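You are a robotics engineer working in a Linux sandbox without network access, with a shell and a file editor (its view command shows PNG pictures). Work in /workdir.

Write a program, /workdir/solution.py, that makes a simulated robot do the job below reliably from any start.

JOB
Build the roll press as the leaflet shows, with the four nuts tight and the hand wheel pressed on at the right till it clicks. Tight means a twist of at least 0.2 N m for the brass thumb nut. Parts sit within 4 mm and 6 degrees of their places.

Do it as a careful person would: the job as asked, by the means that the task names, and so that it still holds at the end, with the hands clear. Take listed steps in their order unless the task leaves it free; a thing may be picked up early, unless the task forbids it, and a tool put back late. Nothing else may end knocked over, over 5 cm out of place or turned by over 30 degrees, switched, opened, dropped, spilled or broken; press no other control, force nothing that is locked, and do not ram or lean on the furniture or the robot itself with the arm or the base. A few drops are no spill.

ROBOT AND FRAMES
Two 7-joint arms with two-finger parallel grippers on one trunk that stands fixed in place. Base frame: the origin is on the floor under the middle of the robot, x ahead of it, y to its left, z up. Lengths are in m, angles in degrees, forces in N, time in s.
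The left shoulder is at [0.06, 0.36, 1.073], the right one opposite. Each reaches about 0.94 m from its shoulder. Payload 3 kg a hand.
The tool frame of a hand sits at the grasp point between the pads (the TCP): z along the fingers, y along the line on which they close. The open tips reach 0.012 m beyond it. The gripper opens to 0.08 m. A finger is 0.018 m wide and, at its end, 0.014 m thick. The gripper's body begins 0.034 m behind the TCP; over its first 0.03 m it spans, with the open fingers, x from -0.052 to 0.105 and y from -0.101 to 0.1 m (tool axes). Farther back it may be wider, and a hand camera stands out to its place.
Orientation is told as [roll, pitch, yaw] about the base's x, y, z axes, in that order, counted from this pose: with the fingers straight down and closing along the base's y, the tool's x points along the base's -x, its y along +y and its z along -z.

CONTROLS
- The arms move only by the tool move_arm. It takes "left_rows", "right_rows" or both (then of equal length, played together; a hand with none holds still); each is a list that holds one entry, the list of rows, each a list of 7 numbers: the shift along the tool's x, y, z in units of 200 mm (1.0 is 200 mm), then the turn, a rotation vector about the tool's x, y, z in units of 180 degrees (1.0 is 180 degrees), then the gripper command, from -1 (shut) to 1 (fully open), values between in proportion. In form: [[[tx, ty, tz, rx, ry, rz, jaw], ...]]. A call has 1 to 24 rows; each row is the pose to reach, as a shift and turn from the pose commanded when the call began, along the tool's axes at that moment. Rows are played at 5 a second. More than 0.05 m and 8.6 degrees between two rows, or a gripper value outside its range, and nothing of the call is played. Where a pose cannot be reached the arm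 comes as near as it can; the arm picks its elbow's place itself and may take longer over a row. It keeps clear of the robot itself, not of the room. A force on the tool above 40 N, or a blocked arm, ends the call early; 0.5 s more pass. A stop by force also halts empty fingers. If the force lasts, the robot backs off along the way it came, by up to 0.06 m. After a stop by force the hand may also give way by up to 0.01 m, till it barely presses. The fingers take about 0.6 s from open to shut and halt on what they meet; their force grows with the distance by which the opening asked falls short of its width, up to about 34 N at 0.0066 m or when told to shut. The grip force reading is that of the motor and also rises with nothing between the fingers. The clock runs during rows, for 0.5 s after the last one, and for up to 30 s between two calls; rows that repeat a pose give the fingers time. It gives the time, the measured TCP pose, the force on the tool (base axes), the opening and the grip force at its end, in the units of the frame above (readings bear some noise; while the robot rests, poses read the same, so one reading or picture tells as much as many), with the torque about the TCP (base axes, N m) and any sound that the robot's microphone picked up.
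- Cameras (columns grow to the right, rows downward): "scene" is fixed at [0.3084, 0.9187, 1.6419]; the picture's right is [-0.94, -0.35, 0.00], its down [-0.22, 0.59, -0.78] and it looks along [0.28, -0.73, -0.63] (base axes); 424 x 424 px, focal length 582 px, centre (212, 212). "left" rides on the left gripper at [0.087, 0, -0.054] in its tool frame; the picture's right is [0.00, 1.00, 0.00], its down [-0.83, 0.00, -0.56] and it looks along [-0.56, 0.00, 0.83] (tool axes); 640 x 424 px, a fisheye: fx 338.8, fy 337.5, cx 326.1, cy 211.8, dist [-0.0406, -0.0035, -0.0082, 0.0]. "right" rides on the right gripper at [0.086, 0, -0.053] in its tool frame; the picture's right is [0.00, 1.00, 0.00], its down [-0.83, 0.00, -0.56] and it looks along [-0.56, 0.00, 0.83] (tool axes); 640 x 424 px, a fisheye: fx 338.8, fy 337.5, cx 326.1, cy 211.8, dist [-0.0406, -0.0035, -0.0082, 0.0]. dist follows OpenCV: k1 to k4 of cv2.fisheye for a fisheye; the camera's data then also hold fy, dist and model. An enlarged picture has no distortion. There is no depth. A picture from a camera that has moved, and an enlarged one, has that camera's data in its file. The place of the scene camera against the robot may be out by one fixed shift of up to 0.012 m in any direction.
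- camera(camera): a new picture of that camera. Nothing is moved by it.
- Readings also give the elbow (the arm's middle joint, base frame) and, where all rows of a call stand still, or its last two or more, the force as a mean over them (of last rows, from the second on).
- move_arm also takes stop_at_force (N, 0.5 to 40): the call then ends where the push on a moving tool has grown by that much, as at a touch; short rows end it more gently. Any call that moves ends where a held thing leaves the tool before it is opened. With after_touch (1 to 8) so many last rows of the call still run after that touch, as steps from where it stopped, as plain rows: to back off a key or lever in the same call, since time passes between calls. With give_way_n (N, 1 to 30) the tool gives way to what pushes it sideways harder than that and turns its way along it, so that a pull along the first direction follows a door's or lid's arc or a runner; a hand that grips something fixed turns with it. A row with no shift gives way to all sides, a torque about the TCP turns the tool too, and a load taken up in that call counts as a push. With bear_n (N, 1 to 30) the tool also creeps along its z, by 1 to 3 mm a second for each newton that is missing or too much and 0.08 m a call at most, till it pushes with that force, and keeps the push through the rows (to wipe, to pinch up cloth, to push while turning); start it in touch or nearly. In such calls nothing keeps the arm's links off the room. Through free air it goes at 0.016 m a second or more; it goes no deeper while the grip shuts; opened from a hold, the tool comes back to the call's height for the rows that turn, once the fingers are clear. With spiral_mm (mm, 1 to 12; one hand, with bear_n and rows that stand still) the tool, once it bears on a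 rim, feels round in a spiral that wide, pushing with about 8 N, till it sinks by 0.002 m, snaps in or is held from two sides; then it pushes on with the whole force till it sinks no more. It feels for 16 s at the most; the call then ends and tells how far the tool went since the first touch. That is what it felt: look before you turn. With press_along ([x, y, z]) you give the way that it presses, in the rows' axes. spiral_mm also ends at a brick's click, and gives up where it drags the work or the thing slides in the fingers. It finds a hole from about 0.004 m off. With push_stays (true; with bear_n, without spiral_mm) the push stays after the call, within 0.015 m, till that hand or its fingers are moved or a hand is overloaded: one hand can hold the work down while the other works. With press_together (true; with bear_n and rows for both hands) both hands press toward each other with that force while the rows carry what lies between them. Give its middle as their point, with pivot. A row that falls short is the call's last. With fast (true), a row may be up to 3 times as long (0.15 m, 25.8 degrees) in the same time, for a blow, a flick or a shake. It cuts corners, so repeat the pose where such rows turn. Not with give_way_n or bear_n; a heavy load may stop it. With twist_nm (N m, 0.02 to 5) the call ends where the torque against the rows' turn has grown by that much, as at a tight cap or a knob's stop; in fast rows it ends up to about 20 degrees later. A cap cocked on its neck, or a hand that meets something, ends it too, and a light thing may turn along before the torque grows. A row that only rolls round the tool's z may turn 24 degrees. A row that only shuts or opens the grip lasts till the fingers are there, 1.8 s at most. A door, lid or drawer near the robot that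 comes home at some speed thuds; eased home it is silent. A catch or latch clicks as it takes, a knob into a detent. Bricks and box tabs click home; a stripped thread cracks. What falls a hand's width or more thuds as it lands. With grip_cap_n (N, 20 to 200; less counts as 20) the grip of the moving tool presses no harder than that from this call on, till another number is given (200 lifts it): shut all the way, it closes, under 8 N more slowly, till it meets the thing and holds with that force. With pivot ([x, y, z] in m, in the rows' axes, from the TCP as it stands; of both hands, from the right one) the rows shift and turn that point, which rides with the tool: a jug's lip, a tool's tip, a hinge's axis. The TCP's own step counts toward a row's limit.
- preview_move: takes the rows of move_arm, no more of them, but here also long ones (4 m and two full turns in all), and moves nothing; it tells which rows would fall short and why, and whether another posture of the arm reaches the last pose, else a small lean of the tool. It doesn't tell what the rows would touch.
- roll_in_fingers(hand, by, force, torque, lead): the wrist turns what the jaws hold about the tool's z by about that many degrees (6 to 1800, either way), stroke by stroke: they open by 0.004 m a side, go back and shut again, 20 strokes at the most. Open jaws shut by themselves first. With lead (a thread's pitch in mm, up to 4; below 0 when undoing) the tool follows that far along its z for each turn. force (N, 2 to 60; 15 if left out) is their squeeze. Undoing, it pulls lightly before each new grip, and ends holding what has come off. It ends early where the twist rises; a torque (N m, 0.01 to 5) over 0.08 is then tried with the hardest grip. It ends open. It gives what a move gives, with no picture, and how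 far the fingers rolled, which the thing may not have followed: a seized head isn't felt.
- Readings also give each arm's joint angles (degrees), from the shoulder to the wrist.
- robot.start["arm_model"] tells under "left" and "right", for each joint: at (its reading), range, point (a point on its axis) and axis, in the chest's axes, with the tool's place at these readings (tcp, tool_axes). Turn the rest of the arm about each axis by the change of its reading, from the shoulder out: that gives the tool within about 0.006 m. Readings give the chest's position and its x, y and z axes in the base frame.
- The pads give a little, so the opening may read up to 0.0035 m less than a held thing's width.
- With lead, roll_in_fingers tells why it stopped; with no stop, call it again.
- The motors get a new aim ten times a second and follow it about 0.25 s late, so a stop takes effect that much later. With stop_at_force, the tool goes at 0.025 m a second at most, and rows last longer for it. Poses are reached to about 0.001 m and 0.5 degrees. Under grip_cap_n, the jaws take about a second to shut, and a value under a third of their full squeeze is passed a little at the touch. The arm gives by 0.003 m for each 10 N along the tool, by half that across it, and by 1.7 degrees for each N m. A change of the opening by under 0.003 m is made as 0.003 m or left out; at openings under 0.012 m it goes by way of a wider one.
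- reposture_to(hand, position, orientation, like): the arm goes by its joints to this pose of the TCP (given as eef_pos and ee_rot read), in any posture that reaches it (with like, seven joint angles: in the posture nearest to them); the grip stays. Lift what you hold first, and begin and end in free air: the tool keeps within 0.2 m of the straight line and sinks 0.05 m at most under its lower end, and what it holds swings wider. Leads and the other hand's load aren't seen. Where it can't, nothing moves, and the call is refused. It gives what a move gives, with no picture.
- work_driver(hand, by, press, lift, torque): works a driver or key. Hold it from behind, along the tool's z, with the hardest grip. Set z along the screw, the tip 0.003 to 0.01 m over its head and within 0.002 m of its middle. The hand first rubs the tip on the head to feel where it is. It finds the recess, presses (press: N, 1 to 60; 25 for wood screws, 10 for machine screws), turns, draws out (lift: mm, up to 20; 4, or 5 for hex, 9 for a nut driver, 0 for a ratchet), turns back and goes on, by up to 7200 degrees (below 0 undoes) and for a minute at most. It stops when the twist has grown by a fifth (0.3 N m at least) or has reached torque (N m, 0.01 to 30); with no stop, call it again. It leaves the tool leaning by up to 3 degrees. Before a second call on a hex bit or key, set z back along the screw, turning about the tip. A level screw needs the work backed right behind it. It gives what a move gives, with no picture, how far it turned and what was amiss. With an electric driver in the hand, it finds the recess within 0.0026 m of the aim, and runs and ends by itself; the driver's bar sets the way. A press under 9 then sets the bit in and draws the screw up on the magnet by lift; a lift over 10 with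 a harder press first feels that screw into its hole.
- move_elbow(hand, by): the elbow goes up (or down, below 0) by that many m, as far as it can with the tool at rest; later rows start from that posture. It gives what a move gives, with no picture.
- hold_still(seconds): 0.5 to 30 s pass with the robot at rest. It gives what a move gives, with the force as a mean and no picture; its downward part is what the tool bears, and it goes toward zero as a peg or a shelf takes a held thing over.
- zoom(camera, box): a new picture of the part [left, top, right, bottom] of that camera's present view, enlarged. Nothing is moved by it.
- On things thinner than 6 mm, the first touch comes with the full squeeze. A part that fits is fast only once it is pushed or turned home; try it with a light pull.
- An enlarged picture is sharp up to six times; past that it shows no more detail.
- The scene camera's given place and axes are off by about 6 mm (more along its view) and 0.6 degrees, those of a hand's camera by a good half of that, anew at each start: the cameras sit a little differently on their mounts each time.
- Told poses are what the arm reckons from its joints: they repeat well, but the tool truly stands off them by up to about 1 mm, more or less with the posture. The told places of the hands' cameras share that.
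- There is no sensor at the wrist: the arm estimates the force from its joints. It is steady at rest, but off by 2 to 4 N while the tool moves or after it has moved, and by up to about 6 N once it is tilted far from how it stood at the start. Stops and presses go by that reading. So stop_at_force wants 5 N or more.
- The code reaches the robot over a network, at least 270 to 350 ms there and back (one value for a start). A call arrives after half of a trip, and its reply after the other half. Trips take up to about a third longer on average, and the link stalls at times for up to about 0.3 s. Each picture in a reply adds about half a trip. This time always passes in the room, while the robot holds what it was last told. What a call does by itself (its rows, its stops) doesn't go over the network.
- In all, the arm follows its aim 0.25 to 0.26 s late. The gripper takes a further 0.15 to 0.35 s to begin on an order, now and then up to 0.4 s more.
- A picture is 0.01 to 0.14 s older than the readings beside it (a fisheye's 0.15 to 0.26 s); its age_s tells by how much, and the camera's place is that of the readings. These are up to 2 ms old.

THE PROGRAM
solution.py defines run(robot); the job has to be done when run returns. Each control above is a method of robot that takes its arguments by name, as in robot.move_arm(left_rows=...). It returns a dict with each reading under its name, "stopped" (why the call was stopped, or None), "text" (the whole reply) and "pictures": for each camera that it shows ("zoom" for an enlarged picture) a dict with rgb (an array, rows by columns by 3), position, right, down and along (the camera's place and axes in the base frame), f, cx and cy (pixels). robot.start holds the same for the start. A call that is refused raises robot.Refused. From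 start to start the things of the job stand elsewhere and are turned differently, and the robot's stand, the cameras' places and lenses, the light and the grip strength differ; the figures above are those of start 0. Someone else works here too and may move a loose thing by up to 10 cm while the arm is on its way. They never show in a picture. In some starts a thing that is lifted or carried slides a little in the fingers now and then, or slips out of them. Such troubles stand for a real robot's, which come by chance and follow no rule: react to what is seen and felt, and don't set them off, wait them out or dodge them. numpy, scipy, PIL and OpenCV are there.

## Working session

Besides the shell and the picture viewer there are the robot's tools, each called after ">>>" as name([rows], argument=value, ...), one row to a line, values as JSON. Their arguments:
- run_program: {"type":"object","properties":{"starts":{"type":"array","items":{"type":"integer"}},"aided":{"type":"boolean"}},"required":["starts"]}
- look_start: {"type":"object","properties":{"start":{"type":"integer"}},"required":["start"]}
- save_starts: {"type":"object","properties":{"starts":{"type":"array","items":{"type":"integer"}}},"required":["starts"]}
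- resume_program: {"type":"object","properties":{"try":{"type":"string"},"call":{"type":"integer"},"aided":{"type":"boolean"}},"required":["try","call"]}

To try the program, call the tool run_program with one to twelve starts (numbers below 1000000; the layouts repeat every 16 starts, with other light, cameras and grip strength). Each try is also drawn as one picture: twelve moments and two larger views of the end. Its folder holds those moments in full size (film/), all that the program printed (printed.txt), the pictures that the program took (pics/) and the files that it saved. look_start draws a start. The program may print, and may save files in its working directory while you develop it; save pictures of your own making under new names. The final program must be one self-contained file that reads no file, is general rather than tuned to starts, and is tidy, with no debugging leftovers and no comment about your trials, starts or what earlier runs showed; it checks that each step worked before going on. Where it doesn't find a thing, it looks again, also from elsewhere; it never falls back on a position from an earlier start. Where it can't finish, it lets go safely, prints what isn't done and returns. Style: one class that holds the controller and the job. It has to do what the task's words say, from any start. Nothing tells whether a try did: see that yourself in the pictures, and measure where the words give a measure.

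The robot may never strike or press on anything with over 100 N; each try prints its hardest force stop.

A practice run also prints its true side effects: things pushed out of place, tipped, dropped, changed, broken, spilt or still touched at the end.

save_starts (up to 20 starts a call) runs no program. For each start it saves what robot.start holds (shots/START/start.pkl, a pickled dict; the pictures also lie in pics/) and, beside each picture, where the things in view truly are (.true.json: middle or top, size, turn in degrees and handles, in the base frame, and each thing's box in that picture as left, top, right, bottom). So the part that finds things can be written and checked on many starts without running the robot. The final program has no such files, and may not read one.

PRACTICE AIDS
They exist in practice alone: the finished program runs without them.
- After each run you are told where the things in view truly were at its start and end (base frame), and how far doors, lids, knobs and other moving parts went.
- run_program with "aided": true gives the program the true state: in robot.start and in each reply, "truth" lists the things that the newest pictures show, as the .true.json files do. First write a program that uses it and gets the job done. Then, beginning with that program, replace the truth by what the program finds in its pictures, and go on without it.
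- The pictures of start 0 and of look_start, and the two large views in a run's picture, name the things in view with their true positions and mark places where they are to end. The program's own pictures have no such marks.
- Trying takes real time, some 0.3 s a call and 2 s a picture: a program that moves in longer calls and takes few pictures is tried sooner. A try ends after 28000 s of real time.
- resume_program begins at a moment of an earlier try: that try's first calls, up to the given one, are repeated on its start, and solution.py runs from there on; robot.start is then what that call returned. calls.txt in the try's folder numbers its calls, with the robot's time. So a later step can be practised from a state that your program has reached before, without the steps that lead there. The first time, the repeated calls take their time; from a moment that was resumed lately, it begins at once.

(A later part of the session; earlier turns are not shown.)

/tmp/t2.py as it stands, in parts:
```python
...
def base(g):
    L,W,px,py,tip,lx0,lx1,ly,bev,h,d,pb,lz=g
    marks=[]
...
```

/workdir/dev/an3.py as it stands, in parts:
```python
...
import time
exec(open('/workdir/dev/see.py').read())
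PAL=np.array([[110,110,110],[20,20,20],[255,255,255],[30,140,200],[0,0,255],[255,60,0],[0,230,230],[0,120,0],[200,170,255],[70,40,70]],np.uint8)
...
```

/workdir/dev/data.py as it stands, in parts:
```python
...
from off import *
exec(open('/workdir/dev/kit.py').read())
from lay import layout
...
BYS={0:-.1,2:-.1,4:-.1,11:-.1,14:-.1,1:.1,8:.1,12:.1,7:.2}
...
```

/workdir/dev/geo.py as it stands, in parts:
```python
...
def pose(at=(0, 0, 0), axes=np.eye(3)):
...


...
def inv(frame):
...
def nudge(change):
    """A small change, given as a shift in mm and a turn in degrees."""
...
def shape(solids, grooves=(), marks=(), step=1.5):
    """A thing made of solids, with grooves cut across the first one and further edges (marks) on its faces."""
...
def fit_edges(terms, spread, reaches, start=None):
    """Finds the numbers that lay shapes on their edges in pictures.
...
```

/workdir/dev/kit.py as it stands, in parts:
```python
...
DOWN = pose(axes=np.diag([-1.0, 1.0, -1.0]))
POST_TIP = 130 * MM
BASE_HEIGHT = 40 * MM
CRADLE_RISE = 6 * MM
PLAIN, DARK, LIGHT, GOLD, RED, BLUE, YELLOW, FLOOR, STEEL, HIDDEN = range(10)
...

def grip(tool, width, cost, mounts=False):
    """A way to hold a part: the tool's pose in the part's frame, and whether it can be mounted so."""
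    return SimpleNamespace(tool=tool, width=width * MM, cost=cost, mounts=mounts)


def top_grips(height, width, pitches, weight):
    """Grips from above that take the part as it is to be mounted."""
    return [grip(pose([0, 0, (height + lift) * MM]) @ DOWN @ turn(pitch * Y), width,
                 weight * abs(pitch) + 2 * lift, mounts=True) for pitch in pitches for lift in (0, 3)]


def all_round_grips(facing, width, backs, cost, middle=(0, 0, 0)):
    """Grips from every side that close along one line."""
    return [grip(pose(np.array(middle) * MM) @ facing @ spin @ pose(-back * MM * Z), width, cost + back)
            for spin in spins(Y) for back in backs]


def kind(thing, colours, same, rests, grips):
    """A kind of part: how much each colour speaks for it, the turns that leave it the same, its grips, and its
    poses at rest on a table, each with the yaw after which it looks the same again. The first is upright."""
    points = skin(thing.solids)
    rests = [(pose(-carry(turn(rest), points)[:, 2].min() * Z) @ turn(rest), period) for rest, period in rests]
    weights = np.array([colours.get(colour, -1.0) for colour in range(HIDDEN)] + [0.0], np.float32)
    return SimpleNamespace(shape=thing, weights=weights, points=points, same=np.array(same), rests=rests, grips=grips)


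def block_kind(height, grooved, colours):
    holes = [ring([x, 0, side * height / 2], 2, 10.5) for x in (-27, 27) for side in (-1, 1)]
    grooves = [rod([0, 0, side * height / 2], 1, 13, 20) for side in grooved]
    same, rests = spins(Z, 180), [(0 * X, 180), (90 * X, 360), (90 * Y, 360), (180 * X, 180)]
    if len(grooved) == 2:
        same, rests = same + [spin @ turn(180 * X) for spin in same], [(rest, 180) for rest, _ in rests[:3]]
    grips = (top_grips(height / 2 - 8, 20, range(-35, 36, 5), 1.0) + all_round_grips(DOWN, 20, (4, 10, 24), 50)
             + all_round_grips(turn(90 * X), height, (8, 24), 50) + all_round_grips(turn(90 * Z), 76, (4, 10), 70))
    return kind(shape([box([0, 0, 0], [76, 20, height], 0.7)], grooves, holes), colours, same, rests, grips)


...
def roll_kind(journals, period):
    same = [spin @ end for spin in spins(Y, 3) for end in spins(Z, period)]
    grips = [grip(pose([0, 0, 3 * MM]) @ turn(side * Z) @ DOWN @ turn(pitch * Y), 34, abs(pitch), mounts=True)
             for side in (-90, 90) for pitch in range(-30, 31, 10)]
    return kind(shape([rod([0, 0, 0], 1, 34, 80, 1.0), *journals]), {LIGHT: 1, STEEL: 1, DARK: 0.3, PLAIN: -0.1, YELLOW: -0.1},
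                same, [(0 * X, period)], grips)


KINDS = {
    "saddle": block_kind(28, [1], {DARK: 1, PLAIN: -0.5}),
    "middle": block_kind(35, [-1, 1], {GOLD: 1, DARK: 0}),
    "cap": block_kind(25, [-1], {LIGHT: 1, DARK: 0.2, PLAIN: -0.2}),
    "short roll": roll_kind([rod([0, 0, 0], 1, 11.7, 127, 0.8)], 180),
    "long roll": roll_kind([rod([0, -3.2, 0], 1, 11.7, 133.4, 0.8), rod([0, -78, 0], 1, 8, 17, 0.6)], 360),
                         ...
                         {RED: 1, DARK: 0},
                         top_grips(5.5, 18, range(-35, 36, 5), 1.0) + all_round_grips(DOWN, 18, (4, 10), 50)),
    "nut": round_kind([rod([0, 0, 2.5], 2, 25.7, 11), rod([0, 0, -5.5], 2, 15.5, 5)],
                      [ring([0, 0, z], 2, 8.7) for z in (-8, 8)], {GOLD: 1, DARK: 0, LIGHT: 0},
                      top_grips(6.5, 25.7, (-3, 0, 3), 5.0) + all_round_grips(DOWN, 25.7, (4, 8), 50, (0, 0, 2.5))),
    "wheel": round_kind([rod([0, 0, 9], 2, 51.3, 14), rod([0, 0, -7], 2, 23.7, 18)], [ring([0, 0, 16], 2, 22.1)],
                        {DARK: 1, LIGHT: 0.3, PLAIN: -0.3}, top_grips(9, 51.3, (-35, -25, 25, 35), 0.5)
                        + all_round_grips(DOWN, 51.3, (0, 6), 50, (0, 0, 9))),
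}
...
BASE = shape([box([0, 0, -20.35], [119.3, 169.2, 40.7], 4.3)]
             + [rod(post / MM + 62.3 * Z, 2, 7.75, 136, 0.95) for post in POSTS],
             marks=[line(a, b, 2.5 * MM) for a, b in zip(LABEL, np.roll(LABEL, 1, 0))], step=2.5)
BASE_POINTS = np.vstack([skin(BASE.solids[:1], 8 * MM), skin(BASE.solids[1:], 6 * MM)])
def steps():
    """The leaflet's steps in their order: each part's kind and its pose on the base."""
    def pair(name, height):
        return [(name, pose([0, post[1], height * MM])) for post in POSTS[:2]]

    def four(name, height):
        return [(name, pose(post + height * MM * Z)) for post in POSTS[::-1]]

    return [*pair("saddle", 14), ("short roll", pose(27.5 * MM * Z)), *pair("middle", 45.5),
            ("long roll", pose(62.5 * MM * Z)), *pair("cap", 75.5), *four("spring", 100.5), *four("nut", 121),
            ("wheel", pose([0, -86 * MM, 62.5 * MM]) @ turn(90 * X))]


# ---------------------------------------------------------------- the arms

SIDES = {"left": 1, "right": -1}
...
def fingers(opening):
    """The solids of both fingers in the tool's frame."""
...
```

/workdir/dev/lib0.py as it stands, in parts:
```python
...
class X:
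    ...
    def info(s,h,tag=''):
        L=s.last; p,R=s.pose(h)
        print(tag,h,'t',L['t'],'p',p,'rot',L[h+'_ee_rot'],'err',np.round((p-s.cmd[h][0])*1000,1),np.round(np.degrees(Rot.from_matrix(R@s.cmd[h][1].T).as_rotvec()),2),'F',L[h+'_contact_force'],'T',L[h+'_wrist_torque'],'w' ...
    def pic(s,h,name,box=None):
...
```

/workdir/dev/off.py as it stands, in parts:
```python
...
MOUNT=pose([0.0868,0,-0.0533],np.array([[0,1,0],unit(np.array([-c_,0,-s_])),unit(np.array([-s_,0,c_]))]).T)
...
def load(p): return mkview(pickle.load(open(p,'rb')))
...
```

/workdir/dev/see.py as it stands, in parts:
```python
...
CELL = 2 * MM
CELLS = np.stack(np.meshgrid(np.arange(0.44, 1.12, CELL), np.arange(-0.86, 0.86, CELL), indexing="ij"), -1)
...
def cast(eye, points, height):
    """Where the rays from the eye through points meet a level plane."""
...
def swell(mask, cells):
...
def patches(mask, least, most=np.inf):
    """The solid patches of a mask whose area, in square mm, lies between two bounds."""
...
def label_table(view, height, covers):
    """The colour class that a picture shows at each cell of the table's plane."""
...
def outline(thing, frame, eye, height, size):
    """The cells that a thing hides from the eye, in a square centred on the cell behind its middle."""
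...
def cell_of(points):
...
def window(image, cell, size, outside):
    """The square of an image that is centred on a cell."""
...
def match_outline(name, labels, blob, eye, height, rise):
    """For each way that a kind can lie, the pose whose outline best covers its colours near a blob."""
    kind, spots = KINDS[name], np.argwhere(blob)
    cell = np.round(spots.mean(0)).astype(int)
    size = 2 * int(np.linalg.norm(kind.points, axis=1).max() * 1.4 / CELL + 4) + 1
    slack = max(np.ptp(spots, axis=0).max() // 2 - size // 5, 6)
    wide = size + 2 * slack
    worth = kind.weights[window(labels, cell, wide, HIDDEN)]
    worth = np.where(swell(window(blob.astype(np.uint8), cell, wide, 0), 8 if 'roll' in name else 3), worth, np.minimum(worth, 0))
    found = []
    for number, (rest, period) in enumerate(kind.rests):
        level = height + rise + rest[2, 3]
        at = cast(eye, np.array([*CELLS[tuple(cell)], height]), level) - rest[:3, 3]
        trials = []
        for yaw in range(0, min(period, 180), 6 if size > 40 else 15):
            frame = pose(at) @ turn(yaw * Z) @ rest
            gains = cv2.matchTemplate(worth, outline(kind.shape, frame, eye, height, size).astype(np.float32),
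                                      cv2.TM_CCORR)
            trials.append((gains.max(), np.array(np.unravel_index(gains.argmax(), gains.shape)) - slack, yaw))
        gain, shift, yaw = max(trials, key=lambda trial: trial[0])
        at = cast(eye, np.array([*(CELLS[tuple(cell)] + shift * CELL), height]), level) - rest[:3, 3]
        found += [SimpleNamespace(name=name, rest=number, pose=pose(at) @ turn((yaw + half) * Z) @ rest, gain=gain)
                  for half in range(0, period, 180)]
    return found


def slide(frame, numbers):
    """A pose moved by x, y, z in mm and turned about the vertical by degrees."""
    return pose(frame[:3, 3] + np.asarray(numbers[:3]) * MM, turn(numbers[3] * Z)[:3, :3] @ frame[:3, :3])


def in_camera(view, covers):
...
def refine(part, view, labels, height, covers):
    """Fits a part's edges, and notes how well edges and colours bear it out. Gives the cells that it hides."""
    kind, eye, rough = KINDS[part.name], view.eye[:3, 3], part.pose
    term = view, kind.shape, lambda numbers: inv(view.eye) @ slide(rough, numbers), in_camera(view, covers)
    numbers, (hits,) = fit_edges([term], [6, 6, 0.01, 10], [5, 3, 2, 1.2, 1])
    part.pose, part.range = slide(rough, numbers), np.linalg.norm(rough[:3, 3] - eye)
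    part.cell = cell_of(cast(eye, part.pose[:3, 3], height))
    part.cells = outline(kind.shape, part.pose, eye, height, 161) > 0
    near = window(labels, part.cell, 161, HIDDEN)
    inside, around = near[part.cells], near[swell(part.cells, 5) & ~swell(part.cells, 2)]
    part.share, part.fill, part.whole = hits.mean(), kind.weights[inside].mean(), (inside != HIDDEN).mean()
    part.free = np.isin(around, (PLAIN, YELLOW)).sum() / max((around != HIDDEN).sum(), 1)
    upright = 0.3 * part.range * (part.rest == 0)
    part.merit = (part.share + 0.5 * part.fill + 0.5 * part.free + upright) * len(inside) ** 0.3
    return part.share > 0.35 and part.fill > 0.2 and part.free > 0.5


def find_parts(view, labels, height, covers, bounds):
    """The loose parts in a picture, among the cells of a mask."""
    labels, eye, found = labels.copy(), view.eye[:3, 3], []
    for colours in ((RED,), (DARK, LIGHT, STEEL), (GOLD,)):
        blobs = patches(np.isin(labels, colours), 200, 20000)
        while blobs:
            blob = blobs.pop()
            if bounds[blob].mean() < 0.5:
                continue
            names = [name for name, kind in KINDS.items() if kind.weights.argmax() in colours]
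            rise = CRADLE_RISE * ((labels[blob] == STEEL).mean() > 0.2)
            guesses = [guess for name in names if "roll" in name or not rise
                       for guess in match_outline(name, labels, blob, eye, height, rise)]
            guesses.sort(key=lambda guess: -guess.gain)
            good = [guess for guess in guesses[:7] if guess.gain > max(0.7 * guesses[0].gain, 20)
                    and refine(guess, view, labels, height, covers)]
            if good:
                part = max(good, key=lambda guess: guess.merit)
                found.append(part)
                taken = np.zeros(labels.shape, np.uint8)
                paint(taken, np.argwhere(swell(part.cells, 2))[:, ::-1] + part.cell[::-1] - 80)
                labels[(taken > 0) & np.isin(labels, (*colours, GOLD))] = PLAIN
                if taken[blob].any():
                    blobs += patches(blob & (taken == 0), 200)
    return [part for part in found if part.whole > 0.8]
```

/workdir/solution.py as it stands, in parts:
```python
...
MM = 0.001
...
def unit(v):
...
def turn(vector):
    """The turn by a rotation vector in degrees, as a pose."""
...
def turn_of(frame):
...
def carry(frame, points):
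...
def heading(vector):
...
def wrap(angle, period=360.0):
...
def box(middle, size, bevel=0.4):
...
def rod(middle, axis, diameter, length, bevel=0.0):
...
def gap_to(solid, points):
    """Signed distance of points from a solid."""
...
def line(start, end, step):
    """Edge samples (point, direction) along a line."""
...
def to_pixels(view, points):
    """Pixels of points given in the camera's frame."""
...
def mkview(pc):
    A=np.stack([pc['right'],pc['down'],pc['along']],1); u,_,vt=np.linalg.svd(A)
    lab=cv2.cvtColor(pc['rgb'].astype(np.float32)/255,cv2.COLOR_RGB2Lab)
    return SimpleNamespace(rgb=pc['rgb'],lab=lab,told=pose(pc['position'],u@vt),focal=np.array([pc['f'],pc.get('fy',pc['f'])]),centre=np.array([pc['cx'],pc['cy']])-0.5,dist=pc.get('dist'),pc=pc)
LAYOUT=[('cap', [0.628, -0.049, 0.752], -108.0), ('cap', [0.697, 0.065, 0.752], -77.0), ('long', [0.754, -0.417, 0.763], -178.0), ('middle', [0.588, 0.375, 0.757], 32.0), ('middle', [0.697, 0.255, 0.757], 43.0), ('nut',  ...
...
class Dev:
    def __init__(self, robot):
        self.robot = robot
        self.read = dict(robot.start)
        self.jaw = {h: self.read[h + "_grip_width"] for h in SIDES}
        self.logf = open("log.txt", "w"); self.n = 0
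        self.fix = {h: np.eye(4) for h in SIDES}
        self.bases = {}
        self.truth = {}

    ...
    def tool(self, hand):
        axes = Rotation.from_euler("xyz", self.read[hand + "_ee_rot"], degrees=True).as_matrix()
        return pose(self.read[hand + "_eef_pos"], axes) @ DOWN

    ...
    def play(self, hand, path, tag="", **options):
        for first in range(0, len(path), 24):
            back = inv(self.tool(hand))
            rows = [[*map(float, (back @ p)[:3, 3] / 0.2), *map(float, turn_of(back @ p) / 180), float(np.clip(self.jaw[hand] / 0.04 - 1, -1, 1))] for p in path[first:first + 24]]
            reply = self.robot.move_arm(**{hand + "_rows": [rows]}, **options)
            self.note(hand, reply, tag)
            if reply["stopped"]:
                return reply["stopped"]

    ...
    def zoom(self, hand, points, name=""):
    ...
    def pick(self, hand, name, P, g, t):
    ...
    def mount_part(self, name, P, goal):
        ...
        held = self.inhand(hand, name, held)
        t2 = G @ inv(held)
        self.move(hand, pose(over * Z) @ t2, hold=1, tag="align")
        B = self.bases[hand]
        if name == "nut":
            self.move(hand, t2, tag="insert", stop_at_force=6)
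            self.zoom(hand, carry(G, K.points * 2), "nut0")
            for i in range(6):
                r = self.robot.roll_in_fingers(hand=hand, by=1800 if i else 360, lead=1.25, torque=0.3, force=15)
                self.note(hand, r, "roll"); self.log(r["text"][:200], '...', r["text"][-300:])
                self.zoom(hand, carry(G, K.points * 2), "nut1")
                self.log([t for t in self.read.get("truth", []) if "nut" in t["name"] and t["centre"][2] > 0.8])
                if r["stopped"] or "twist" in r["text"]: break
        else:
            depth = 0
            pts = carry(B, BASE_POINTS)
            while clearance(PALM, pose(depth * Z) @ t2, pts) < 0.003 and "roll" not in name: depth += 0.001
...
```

View /workdir/v/m.png

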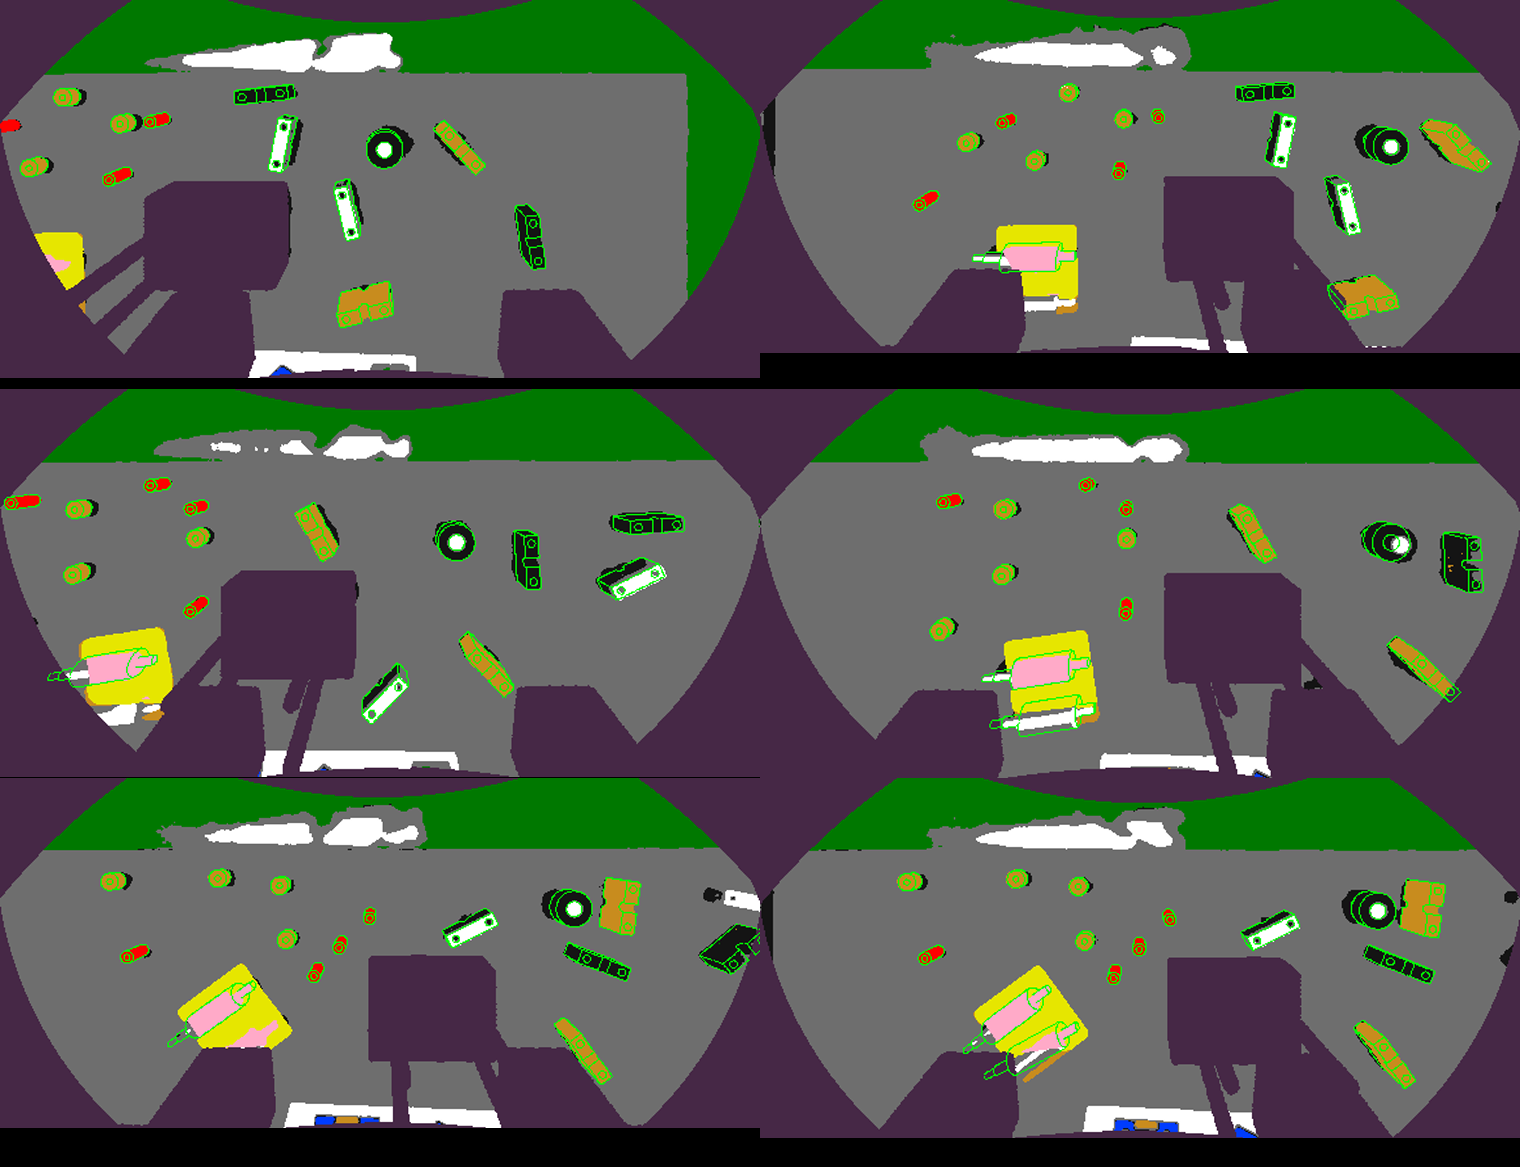

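```bash
cd /workdir/dev; cat > an4.py <<'E'
from data import *
for s in (0,1,3,7,11,14):
    B=pose([.78,BYS.get(s,0),.78])
    for hand in SIDES:
        R=f'/workdir/runs/005_start{s}/{hand}_'; o=[]
        for z in ('z',''):
            vs=[load(R+f'c{i}{z}.pkl') for i in range(4)]
            cover=[(shape(fingers(0.08)), inv(MOUNT))]
            terms=[(v,BASE,lambda n,v=v:inv(v.told@nudge(n[:6]))@B@nudge([*n[6:9],0,0,n[9]]),cover) for v in vs]
            n,sh=fit_edges(terms,[4,4,6,.5,.5,.5,20,20,20,5],[10,8,6,4,3,2,1.5,1,1]); o.append(n)
        print(s,hand[0],'base',o[0][6:].round(1),'diff',(o[1]-o[0]).round(2),np.round([h.mean() for h in sh],2))
E
python3 an4.py
```

```text
0 l base [ 0.6 -0.4 -0.9  0.1] diff [-1.15 -1.19  1.79  0.13  0.37 -0.33  0.57  0.37 -2.8   0.49] [0.68 0.83 0.8  0.82]
0 r base [ 0.  -1.4 -0.8 -0.4] diff [-0.94 -0.5   0.71 -0.03  0.27 -0.35 -0.06  0.26 -0.76  0.33] [0.68 0.81 0.83 0.8 ]
1 l base [-0.  -0.7 -1.3  0.1] diff [-0.35 -1.19  1.11  0.    0.18 -0.22 -0.05  0.22 -2.14  0.27] [0.8  0.86 0.78 0.84]
1 r base [-1.1 -0.2 -0.   0.1] diff [ 2.2  -2.63  3.25  0.01 -0.41  0.42  0.55 -0.15 -4.51 -0.63] [0.71 0.78 0.84 0.86]
3 l base [-0.1  0.8 -1.2  0.3] diff [ 0.68 -0.4   0.63 -0.01 -0.04 -0.05  0.31  0.23 -0.7   0.  ] [0.67 0.75 0.79 0.76]
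3 r base [ 0.2  1.  -1.1 -0.2] diff [-0.78  0.4  -0.38 -0.04  0.23 -0.33 -0.04  0.11  0.59  0.36] [0.73 0.72 0.8  0.78]
7 l base [-0.5 -0.2 -2.3  0.2] diff [ 0.35 -0.03 -0.08 -0.04  0.    0.01  0.15  0.12 -0.13 -0.07] [0.77 0.85 0.8  0.82]
7 r base [-0.3  0.9  0.2  0. ] diff [ 1.88 -0.88  0.81  0.01 -0.24  0.1   0.5   0.5  -1.71 -0.31] [0.68 0.74 0.74 0.78]
11 l base [-0.8  0.3 -2.5  0. ] diff [-1.1  -0.82  0.84  0.02  0.29 -0.38  0.28  0.18 -1.41  0.55] [0.68 0.72 0.74 0.76]
11 r base [ 0.2 -0.7 -0.4 -0.5] diff [-0.77 -0.53  0.97 -0.01  0.27 -0.37  0.09  0.05 -0.9   0.28] [0.67 0.8  0.77 0.82]
14 l base [ 0.8  1.6 -0.5 -0. ] diff [ 0.44 -1.31  1.52 -0.03  0.01 -0.03  0.26  0.02 -2.15 -0.04] [0.76 0.74 0.77 0.84]
14 r base [-0.3  0.7 -1.5  0.2] diff [ 2.84 -1.83  2.37  0.01 -0.5   0.6   0.22 -0.04 -2.92 -0.94] [0.71 0.74 0.82 0.73]
```

```bash
cd /workdir; python3 - <<'E'
k=open('/workdir/dev/kit.py').read()
k=k[:k.index("# ---------------------------------------------------------------- the arms")].rstrip()+"\n"
k=k.replace('''def grip(tool, width, cost, mounts=False):
    """A way to hold a part: the tool's pose in the part's frame, and whether it can be mounted so."""
    return SimpleNamespace(tool=tool, width=width * MM, cost=cost, mounts=mounts)


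def top_grips(height, width, pitches, weight):
    """Grips from above that take the part as it is to be mounted."""
    return [grip(pose([0, 0, (height + lift) * MM]) @ DOWN @ turn(pitch * Y), width,
                 weight * abs(pitch) + 2 * lift, mounts=True) for pitch in pitches for lift in (0, 3)]


def all_round_grips(facing, width, backs, cost, middle=(0, 0, 0)):
    """Grips from every side that close along one line."""
    return [grip(pose(np.array(middle) * MM) @ facing @ spin @ pose(-back * MM * Z), width, cost + back)
            for spin in spins(Y) for back in backs]
''','''def grip(tool, width, cost, play=8):
    """A way to hold a part: the tool's pose in the part's frame, and the opening with which to come and go."""
    return SimpleNamespace(tool=tool, width=width * MM, cost=cost, opening=min(width + 2 * play, 80) * MM)


def top_grips(height, width):
    """Grips from above on an upright part."""
    return [grip(pose([0, 0, (height + lift) * MM]) @ DOWN @ turn(pitch * Y), width, 2 * lift)
            for pitch in range(-40, 41, 5) for lift in (0, 3)]


def all_round_grips(facing, width, backs, cost, middle=0.0):
    """Grips from every side that close along one line."""
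    return [grip(pose(middle * MM * Z) @ facing @ spin @ pose(-back * MM * Z), width, cost + back)
            for spin in spins(Y, 10) for back in backs]
''')
k=k.replace("return SimpleNamespace(shape=thing, weights=weights, points=points, same=np.array(same), rests=rests, grips=grips)","""return SimpleNamespace(shape=thing, weights=weights, points=points, same=np.array(same), rests=rests, grips=grips,
                           tools=np.array(same) @ np.array([hold.tool for hold in grips])[:, None])""")
k=k.replace("top_grips(height / 2 - 8, 20, range(-35, 36, 5), 1.0)","top_grips(height / 2 - 8, 20)").replace("top_grips(5.5, 18, range(-35, 36, 5), 1.0)","top_grips(5.5, 18)").replace("top_grips(6.5, 25.7, (-3, 0, 3), 5.0)","top_grips(6.5, 25.7)").replace("50, (0, 0, 2.5))","50, 2.5)").replace("top_grips(9, 51.3, (-35, -25, 25, 35), 0.5)","top_grips(9, 51.3)").replace("50, (0, 0, 9))","50, 9)")
k=k.replace('''    grips = [grip(pose([0, 0, 3 * MM]) @ turn(side * Z) @ DOWN @ turn(pitch * Y), 34, abs(pitch), mounts=True)
             for side in (-90, 90) for pitch in range(-30, 31, 10)]''','''    grips = [grip(turn(side * Z) @ DOWN @ pose(-back * MM * Z) @ turn(pitch * Y), 34, 3 * back, play)
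             for side in (-90, 90) for pitch in range(-20, 21, 10) for back, play in ((2, 5), (6, 3.5))]''').replace("spins(Y, 3)","spins(Y, 2)")
k=k.replace('''    return [*pair("saddle", 14), ("short roll", pose(27.5 * MM * Z)), *pair("middle", 45.5),
            ("long roll", pose(62.5 * MM * Z)), *pair("cap", 75.5), *four("spring", 100.5), *four("nut", 121),
            ("wheel", pose([0, -86 * MM, 62.5 * MM]) @ turn(90 * X))]''','''    return [pair("saddle", 14), [("short roll", pose(27.5 * MM * Z))], pair("middle", 45.5),
            [("long roll", pose(62.5 * MM * Z))], pair("cap", 75.5), four("spring", 100.5), four("nut", 128),
            [("wheel", pose([0, -86 * MM, 62.5 * MM]) @ turn(90 * X))]]''')
open('/workdir/dev/kit.py','w').write(k)
s=open('/workdir/dev/see.py').read()
i=s.index("    found = []\n    for number, (rest, period)"); j=s.index("def slide(")
s=s[:i]+'''
    def behind(shift, rest):
        spot = np.array([*(CELLS[tuple(cell)] + shift * CELL), height])
        return pose(cast(eye, spot, height + rise + rest[2, 3]) - rest[:3, 3])

    def trial(rest, yaw):
        image = outline(kind.shape, behind(0, rest) @ turn(yaw * Z) @ rest, eye, height, size)
        gains = cv2.matchTemplate(worth, image.astype(np.float32), cv2.TM_CCORR)
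        return gains.max() * (CELL / MM) ** 2, yaw, *np.unravel_index(gains.argmax(), gains.shape)

    found = []
    for number, (rest, period) in enumerate(kind.rests):
        best = max(trial(rest, yaw) for yaw in range(0, min(period, 180), 18))
        if period > 1:
            best = max(best, trial(rest, best[1] - 6), trial(rest, best[1] + 6))
        gain, yaw, *shift = best
        found += [SimpleNamespace(name=name, rest=number, gain=gain,
                                  pose=behind(np.array(shift) - slack, rest) @ turn((yaw + half) * Z) @ rest)
                  for half in range(0, period, 180)]
    return found


'''+s[j:]
s=s.replace('''    upright = 0.3 * part.range * (part.rest == 0)
    part.merit = (part.share + 0.5 * part.fill + 0.5 * part.free + upright) * len(inside) ** 0.3
''','''    upright = 0.3 * part.range * (part.rest == 0)
    part.merit = ((part.share - 0.4 + upright) * len(hits) * kind.shape.step / MM
                  + 0.15 * part.fill * part.free * len(inside) * (CELL / MM) ** 2)
''').replace("max(0.7 * guesses[0].gain, 20)","max(0.7 * guesses[0].gain, 80)")
open('/workdir/dev/see.py','w').write(s)
E
cat > dev/arm.py <<'E'


# ---------------------------------------------------------------- the arms

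SIDES = {"left": 1, "right": -1}
SHOULDERS = {hand: np.array([0.06, side * 0.36, 1.073]) for hand, side in SIDES.items()}
PALM = [box([0, 0, -47], [46, 204, 26]), box([0, 0, -105], [64, 204, 90]), box([-40, 0, -72.5], [24, 40, 39]),
        box([52.5, 0, -86.5], [55, 14, 43]), box([89.5, 0, -64.5], [35, 30, 35]),
        rod([0, 0, -125], 2, 90, 50), rod([0, 0, -205], 2, 130, 110)]


def gripper(opening):
    """The solids of a hand in the tool's frame."""
    links = (7.25, 1.5, [18, 14.5, 21]), (14.5, -15.5, [20, 15, 13]), (20.5, -29, [22, 13, 14])
    return [box([0, side * (opening / MM / 2 + out), z], size) for side in (-1, 1) for out, z, size in links] + PALM


def gripper_cover(opening):
    """What of a hand blocks the view of its own camera."""
    links = (9, 1.5, [20, 18, 23]), (22, -28, [26, 30, 40])
    return shape([box([0, side * (opening / MM / 2 + out), z], size) for side in (-1, 1) for out, z, size in links]
                 + PALM[:1])


def tool_pose(at, yaw=0.0, lean=(0.0, 0.0)):
    """A tool pose from its yaw and the rotation vector (x, y) that leans it."""
    return pose(at) @ turn([*lean, 0]) @ turn(yaw * Z) @ DOWN


def dot(a, b):
    return (a * b).sum(-1)


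def spare_reach(hand, tools):
    """How much farther the arm could stretch at these tool poses."""
    flange = tools[..., :3, 3] - 0.207 * tools[..., :3, 2] - SHOULDERS[hand]
    along = dot(flange, tools[..., :3, 2])
    return 0.7193 - np.hypot(along, np.sqrt(dot(flange, flange) - along ** 2) - 0.088)


def within_reach(hand, tool, spare):
    """The tool pose, drawn toward the shoulder as far as is needed to spare some reach."""
    tool = tool.copy()
    while spare_reach(hand, tool) < spare:
        tool[:3, 3] += 2 * MM * unit(SHOULDERS[hand] - tool[:3, 3] + 0.207 * tool[:3, 2])
    return tool


def wrist_angles(hand, tools):
    """The wrist's bend, and its roll from the middle of its range, when the elbow is up."""
    axis = tools[..., :3, 2]
    flange = tools[..., :3, 3] - 0.207 * axis - SHOULDERS[hand]
    forearm = unit(flange * [1, 1, 0])
    for _ in range(2):
        wrist = flange - 0.088 * unit(forearm - dot(forearm, axis)[..., None] * axis)
        span = np.linalg.norm(wrist, axis=-1)
        sag = np.arccos(np.clip((span ** 2 + 0.3928 ** 2 - 0.3266 ** 2) / (2 * 0.3928 * span), -1, 1)) + 0.21
        pitch = (np.arcsin(wrist[..., 2] / span) - sag)[..., None]
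        forearm = np.cos(pitch) * unit(wrist * [1, 1, 0]) + np.sin(pitch) * Z
    roll = np.degrees(np.arctan2(-dot(forearm, tools[..., :3, 1]), -dot(forearm, tools[..., :3, 0])))
    return np.degrees(np.arccos(np.clip(dot(forearm, axis), -1, 1))), wrap(roll + 45 * SIDES[hand])


def tool_numbers(hand, tool):
    """Place, yaw (as the wrist gets there) and lean of a tool pose."""
    axis = np.cross(-Z, tool[:3, 2])
    lean = unit(axis) * np.degrees(np.arctan2(np.linalg.norm(axis), -tool[2, 2]))
    rough = heading(tool[:3, 3] - SHOULDERS[hand]) - 45 * SIDES[hand] + wrist_angles(hand, tool)[1]
    yaw = rough + wrap(heading((turn(-lean) @ tool @ DOWN)[:3, 0]) - rough)
    return np.array([*tool[:3, 3], yaw, *lean[:2]])


def between(start, end, step):
    """The tool's numbers from after the start up to the end, in steps that a row may take."""
    change = end - start
    count = int(max(np.linalg.norm(change[:3]) / step, (abs(change[3]) + np.linalg.norm(change[4:])) / 7.5)) + 1
    return np.linspace(start, end, count + 1)[1:]


def pose_of(numbers):
    return tool_pose(numbers[:3], numbers[3], numbers[4:])


def strain(hand, tools):
    """How awkward tool poses are for an arm; inf where it cannot take them."""
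    spare, (bend, roll) = spare_reach(hand, tools) / MM, wrist_angles(hand, tools)
    lean = np.degrees(np.arccos(np.clip(-tools[..., 2, 2], -1, 1)))
    cost = (0.4 * lean + np.maximum(25 - spare, 0) + 1.5 * np.maximum(30 - bend, 0)
            + 0.02 * np.abs(roll) + 0.7 * np.maximum(np.abs(roll) - 120, 0))
    return np.where((spare > 2) & (np.abs(roll) < 150) & (lean < 95), cost, np.inf)


def lowest(solids, frames):
    """The height of the lowest point of solids, for each of the frames that pose them."""
    up = frames[..., 2, :3]
    return frames[..., 2, 3] + np.min([up @ solid.middle - np.abs(up) @ solid.half for solid in solids], 0)


def clearances(solids, frame, points, way, lengths):
    """The room between solids and points, as their frame goes each of the lengths along a way."""
    points, way = carry(inv(frame), points), frame[:3, :3].T @ way
    room = np.full(len(lengths), 0.02)
    for solid in solids:
        swept = SimpleNamespace(middle=solid.middle + way * lengths[-1] / 2, axis=None,
                                half=solid.half + np.abs(way) * lengths[-1] / 2)
        near = points[gap_to(swept, points) < 0.02]
        room = np.minimum(room, gap_to(solid, near - lengths[:, None, None] * way).min(1, initial=0.02))
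    return room


def height_over(solids, frame, points, margin):
    """How far the frame must rise for its solids to pass over all points."""
    rise = 0.0
    for solid in solids:
        middle, half = carry(frame, solid.middle), np.abs(frame[:3, :3]) @ solid.half + margin
        under = points[(np.abs(points[:, :2] - middle[:2]) < half[:2]).all(1), 2]
        rise = max(rise, under.max(initial=0) - middle[2] + half[2])
    return rise


# ---------------------------------------------------------------- choosing grips

APPROACH = 65 * MM
STAND_OFF = 16 * MM


class Station:
    """All the ways in which a hand can hold a part at one pose. Their room is checked only when asked for."""

    def __init__(self, hand, kind, frame, extra, check):
        self.hand, self.kind, self.frame, self.check = hand, kind, frame, check
        self.tools = frame @ kind.tools
        self.costs = strain(hand, self.tools) + extra(self.tools)
        self.least = self.costs.min(1)
        self.known = {}

    def best(self, number):
        """The cheapest tool pose for one grip, with its cost and what the check found."""
        if number not in self.known:
            best = SimpleNamespace(cost=np.inf)
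            for way in np.argsort(self.costs[number])[:24]:
                if self.costs[number, way] >= best.cost:
                    break
                tool = self.tools[number, way]
                penalty, detail = self.check(self.kind.grips[number], tool)
                if self.costs[number, way] + penalty < best.cost:
                    best = SimpleNamespace(cost=self.costs[number, way] + penalty, tool=tool, detail=detail,
                                           frame=self.frame @ self.kind.same[way])
            self.known[number] = best
        return self.known[number]


def grip_bounds(source, target):
    return source.least + target.least + [hold.cost for hold in source.kind.grips]


def cheapest_move(source, target, ceiling=np.inf):
    """The best grip with which one hand takes a part from one station to another, if any costs under the ceiling."""
    bounds, best = grip_bounds(source, target), None
    for number in np.argsort(bounds)[:40]:
        hold = source.kind.grips[number]
        if bounds[number] >= ceiling:
            break
        if source.best(number).cost < ceiling:
            cost = hold.cost + source.best(number).cost + target.best(number).cost
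            if cost < ceiling:
                ceiling = cost
                best = SimpleNamespace(cost=cost, hand=source.hand, grip=hold, pick=source.best(number),
                                       place=target.best(number))
    return best


def crowding(room):
    return np.inf if room < -1.5 * MM else 3 * max(6 - room / MM, 0)
E
cat > dev/main.py <<'E'


# ---------------------------------------------------------------- the job

PITCH_MM = 1.25
TIGHT_NM = 0.32
NUT_DOWN = 121 * MM


class Setback(Exception):
    """Something went wrong that another attempt may put right."""


class PressBuilder:
    """Finds the kit, and builds the press from it step by step."""

    def __init__(self, robot):
        self.robot = robot
        self.read = dict(robot.start)
        self.aim = {hand: self.tool(hand) for hand in SIDES}
        self.jaw = {hand: 0.08 for hand in SIDES}
        self.lens = {hand: self.view_of(robot.start["pictures"][hand], np.eye(4)) for hand in SIDES}
        self.mount = {hand: inv(self.tool(hand)) @ self.lens[hand].told for hand in SIDES}
        self.fix = {hand: np.eye(4) for hand in SIDES}
        self.held = {hand: None for hand in SIDES}
        self.parked = set()
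        self.table = 0.75
        self.base = {}
        self.ground = np.full(CELLS.shape[:2], HIDDEN, np.uint8)
        self.bench = np.ones(CELLS.shape[:2], bool)
        self.wall = np.zeros((0, 3))
        self.loose, self.built, self.shunned = [], [], []

    # ------------------------------------------------------------ moving

    def tool(self, hand):
        axes = Rotation.from_euler("xyz", self.read[hand + "_ee_rot"], degrees=True).as_matrix()
        return pose(self.read[hand + "_eef_pos"], axes) @ DOWN

    def width(self, hand):
        return self.read[hand + "_grip_width"]

    def order(self, hand, control, **arguments):
        """Calls a control that moves a hand, and gives its reply."""
        reply = getattr(self.robot, control)(**arguments)
        self.read.update(reply)
        self.aim[hand] = self.tool(hand)
        self.parked.discard(hand)
        return reply

    def play(self, hand, path, **options):
        """Plays tool poses as rows. Gives the reason if they ended early."""
        for first in range(0, len(path), 24):
            piece = path[first:first + 24]
            shifts = [inv(self.aim[hand]) @ tool for tool in piece]
            rows = [[*(shift[:3, 3] / 0.2).tolist(), *(turn_of(shift) / 180).tolist(), self.jaw[hand] / 0.04 - 1]
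                    for shift in shifts]
            reply = self.order(hand, "move_arm", **{hand + "_rows": [rows]}, **options)
            miss = inv(piece[-1]) @ self.tool(hand)
            trouble = reply["stopped"] or next((name for name in reply if "out of reach" in name), None)
            if trouble or np.linalg.norm(miss[:3, 3]) > 0.012:
                return trouble or "the arm fell short"
            self.aim[hand] = piece[-1] @ pose(0.3 * miss[:3, 3]) @ turn(0.3 * turn_of(miss))
        return None

    def move(self, hand, tool, step=0.04, settle=0, **options):
        """Goes straight to a tool pose. Gives the reason if it did not get there."""
        path = between(tool_numbers(hand, self.aim[hand]), tool_numbers(hand, tool), step)
        return self.play(hand, [pose_of(numbers) for numbers in path] + [tool] * settle, **options)

    def shift(self, hand, by, **options):
        return self.move(hand, within_reach(hand, pose(by) @ self.aim[hand], MM), **options)

    def set_jaws(self, hand, opening, rows=2):
        self.jaw[hand] = float(np.clip(opening, 0, 0.08))
        self.play(hand, [self.aim[hand]] * rows)

    def travel(self, hand, goal, settle=3):
        """Goes to a tool pose, with the hand and its load passing over everything on the way."""
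        start, end = tool_numbers(hand, self.aim[hand]), tool_numbers(hand, goal)
        track = np.vstack([start, between(start, end, 0.04)])
        solids, points, load = gripper(max(self.jaw[hand], self.width(hand))), self.obstacles(hand), self.held[hand]
        for numbers in track:
            rise = height_over(solids, pose_of(numbers), points, 12 * MM)
            if load:
                frame = pose_of(numbers) @ load.pose
                rise = max(rise, height_over(KINDS[load.name].shape.solids, frame, points, 15 * MM))
            numbers[2] = min(numbers[2] + rise, self.table + 0.4)
        heights = ndimage.maximum_filter1d(track[:, 2], 3)
        track[:, 2] = np.minimum(np.maximum.accumulate(heights), np.maximum.accumulate(heights[::-1])[::-1])
        track = [start, *(tool_numbers(hand, within_reach(hand, pose_of(numbers), 3 * MM)) for numbers in track), end]
        path = [pose_of(numbers) for a, b in zip(track, track[1:]) for numbers in between(a, b, 0.046)]
        trouble = self.play(hand, path + [goal] * settle)
        if trouble:
            self.shunned.append((hand, goal))
            raise Setback(trouble)

    def untwist(self, hand):
        """Brings the arm back to its plain posture, elbow up, high over the table."""
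        at = self.aim[hand][:3, 3]
        bearing = heading(at - SHOULDERS[hand])
        try:
            self.order(hand, "reposture_to", hand=hand, position=at.tolist(), orientation=[0.0, 0.0, float(bearing)],
                       like=[-float(bearing), 25.0, 0.0, 95.0, 0.0, 60.0, 0.0])
        except self.robot.Refused as refusal:
            raise Setback(f"the {hand} arm cannot change its posture") from refusal

    def twisted(self, hand):
        angles = self.read[hand + "_joint angles"]
        return abs(angles[2]) > 35 or abs(angles[0]) > 75

    def park(self, hand):
        if hand not in self.parked:
            side = SIDES[hand]
            self.travel(hand, tool_pose([0.6, 0.7 * side, self.table + 0.28], 20 * side), settle=0)
            if self.twisted(hand):
                self.untwist(hand)
            self.parked.add(hand)

    def take_turn(self, hand):
        """Clears the other arm out of the way."""
        self.park("left" if hand == "right" else "right")

    # ------------------------------------------------------------ seeing

    @staticmethod
    def view_of(picture, fix):
        u, _, v = np.linalg.svd(np.stack([picture["right"], picture["down"], picture["along"]], 1))
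        told = pose(picture["position"], u @ v)
        return SimpleNamespace(rgb=picture["rgb"], told=told, eye=told @ fix, dist=picture.get("dist"),
                               lab=cv2.cvtColor(picture["rgb"].astype(np.float32) / 255, cv2.COLOR_RGB2Lab),
                               focal=np.array([picture["f"], picture.get("fy", picture["f"])]),
                               centre=np.array([picture["cx"], picture["cy"]]) - 0.5)

    def picture(self, hand, of=None):
        """A picture from a hand's camera, enlarged if it is to be of some points."""
        if of is None:
            picture = self.robot.camera(camera=hand)["pictures"][hand]
        else:
            pixels = to_pixels(self.lens[hand], carry(inv(self.tool(hand) @ self.mount[hand] @ self.fix[hand]), of))
            box_ = [*np.clip(pixels.min(0) - 16, 0, [560, 344]), *np.clip(pixels.max(0) + 16, 80, [640, 424])]
            picture = self.robot.zoom(camera=hand, box=[int(side) for side in box_])["pictures"]["zoom"]
        view = self.view_of(picture, self.fix[hand])
        view.hand, view.tool, view.opening = hand, view.told @ inv(self.mount[hand]), self.width(hand)
        return view

    def press(self, hand):
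        """The base and the parts on it, as shapes with their poses."""
        if hand not in self.base:
            return []
        return [(BASE, self.base[hand])] + [(KINDS[name].shape, self.base[hand] @ goal) for name, goal in self.built]

    def covers(self, view):
        return [(gripper_cover(view.opening), view.tool), *self.press(view.hand)]

    def obstacles(self, hand, but=None):
        """Points on everything that stands on the table."""
        if hand not in self.base:
            return np.zeros((0, 3))
        cradle = CELLS[::2, ::2][np.isin(self.ground[::2, ::2], (YELLOW, STEEL))]
        return np.vstack([carry(self.base[hand], BASE_POINTS), self.wall,
                          np.insert(cradle, 2, self.table + CRADLE_RISE - MM, 1),
                          *(carry(self.base[hand] @ goal, KINDS[name].points) for name, goal in self.built),
                          *(carry(part.pose, KINDS[part.name].points) for part in self.loose if part is not but)])

    def note_parts(self, view, around=None):
        """Brings the list of loose parts up to date from a picture, everywhere or only around a point."""
        covers = self.covers(view)
        labels = label_table(view, self.table, covers)
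        bounds = self.bench if around is None else self.bench & (np.linalg.norm(CELLS - around[:2], axis=-1) < 0.13)
        self.ground = np.where(labels == HIDDEN, self.ground, labels)
        for part in list(self.loose):
            part.fresh = False
            if bounds[tuple(cell_of(part.pose[:3, 3]))] and gone(part, view, labels, self.table):
                self.loose.remove(part)
        for part in find_parts(view, labels, self.table, covers, bounds):
            rivals = [old for old in self.loose if np.linalg.norm((old.pose - part.pose)[:2, 3]) < 0.02]
            if around is not None or all(old.range > 0.8 * part.range for old in rivals):
                part.fresh = True
                self.loose = [old for old in self.loose if not any(old is rival for rival in rivals)] + [part]

    def look_over(self, hand, spot, yaw=None, height=0.21):
        """Looks at the table around a spot, from well above it."""
        yaw = heading(spot - SHOULDERS[hand]) if yaw is None else yaw
        at = np.array([*spot[:2], self.table + height]) - 0.04 * turn(yaw * Z)[:3, 0]
        self.take_turn(hand)
        self.jaw[hand] = 0.08
        self.travel(hand, within_reach(hand, tool_pose(at, yaw), 0.02))
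        self.note_parts(self.picture(hand))

    def survey_views(self):
        for hand, side in SIDES.items():
            self.take_turn(hand)
            for y in (0.47, 0.12):
                self.travel(hand, within_reach(hand, tool_pose([0.74, side * y + 0.03, self.table + 0.33], -90 * side,
                                                               (20 * side, 0)), 0.02))
                yield self.picture(hand)

    def survey(self):
        """Finds the base, sets both cameras right on it, and maps the table."""
        views = list(self.survey_views())
        blue = np.zeros(CELLS.shape[:2], bool)
        for view in views:
            blue |= label_table(view, self.table + BASE_HEIGHT, self.covers(view)) == BLUE
        blobs = patches(blue & (np.abs(CELLS[..., 0] - 0.75) < 0.2), 10000)
        if not blobs:
            raise Setback("the base is not to be seen")
        middle, _, _ = cv2.minAreaRect(CELLS[max(blobs, key=np.sum)].astype(np.float32))
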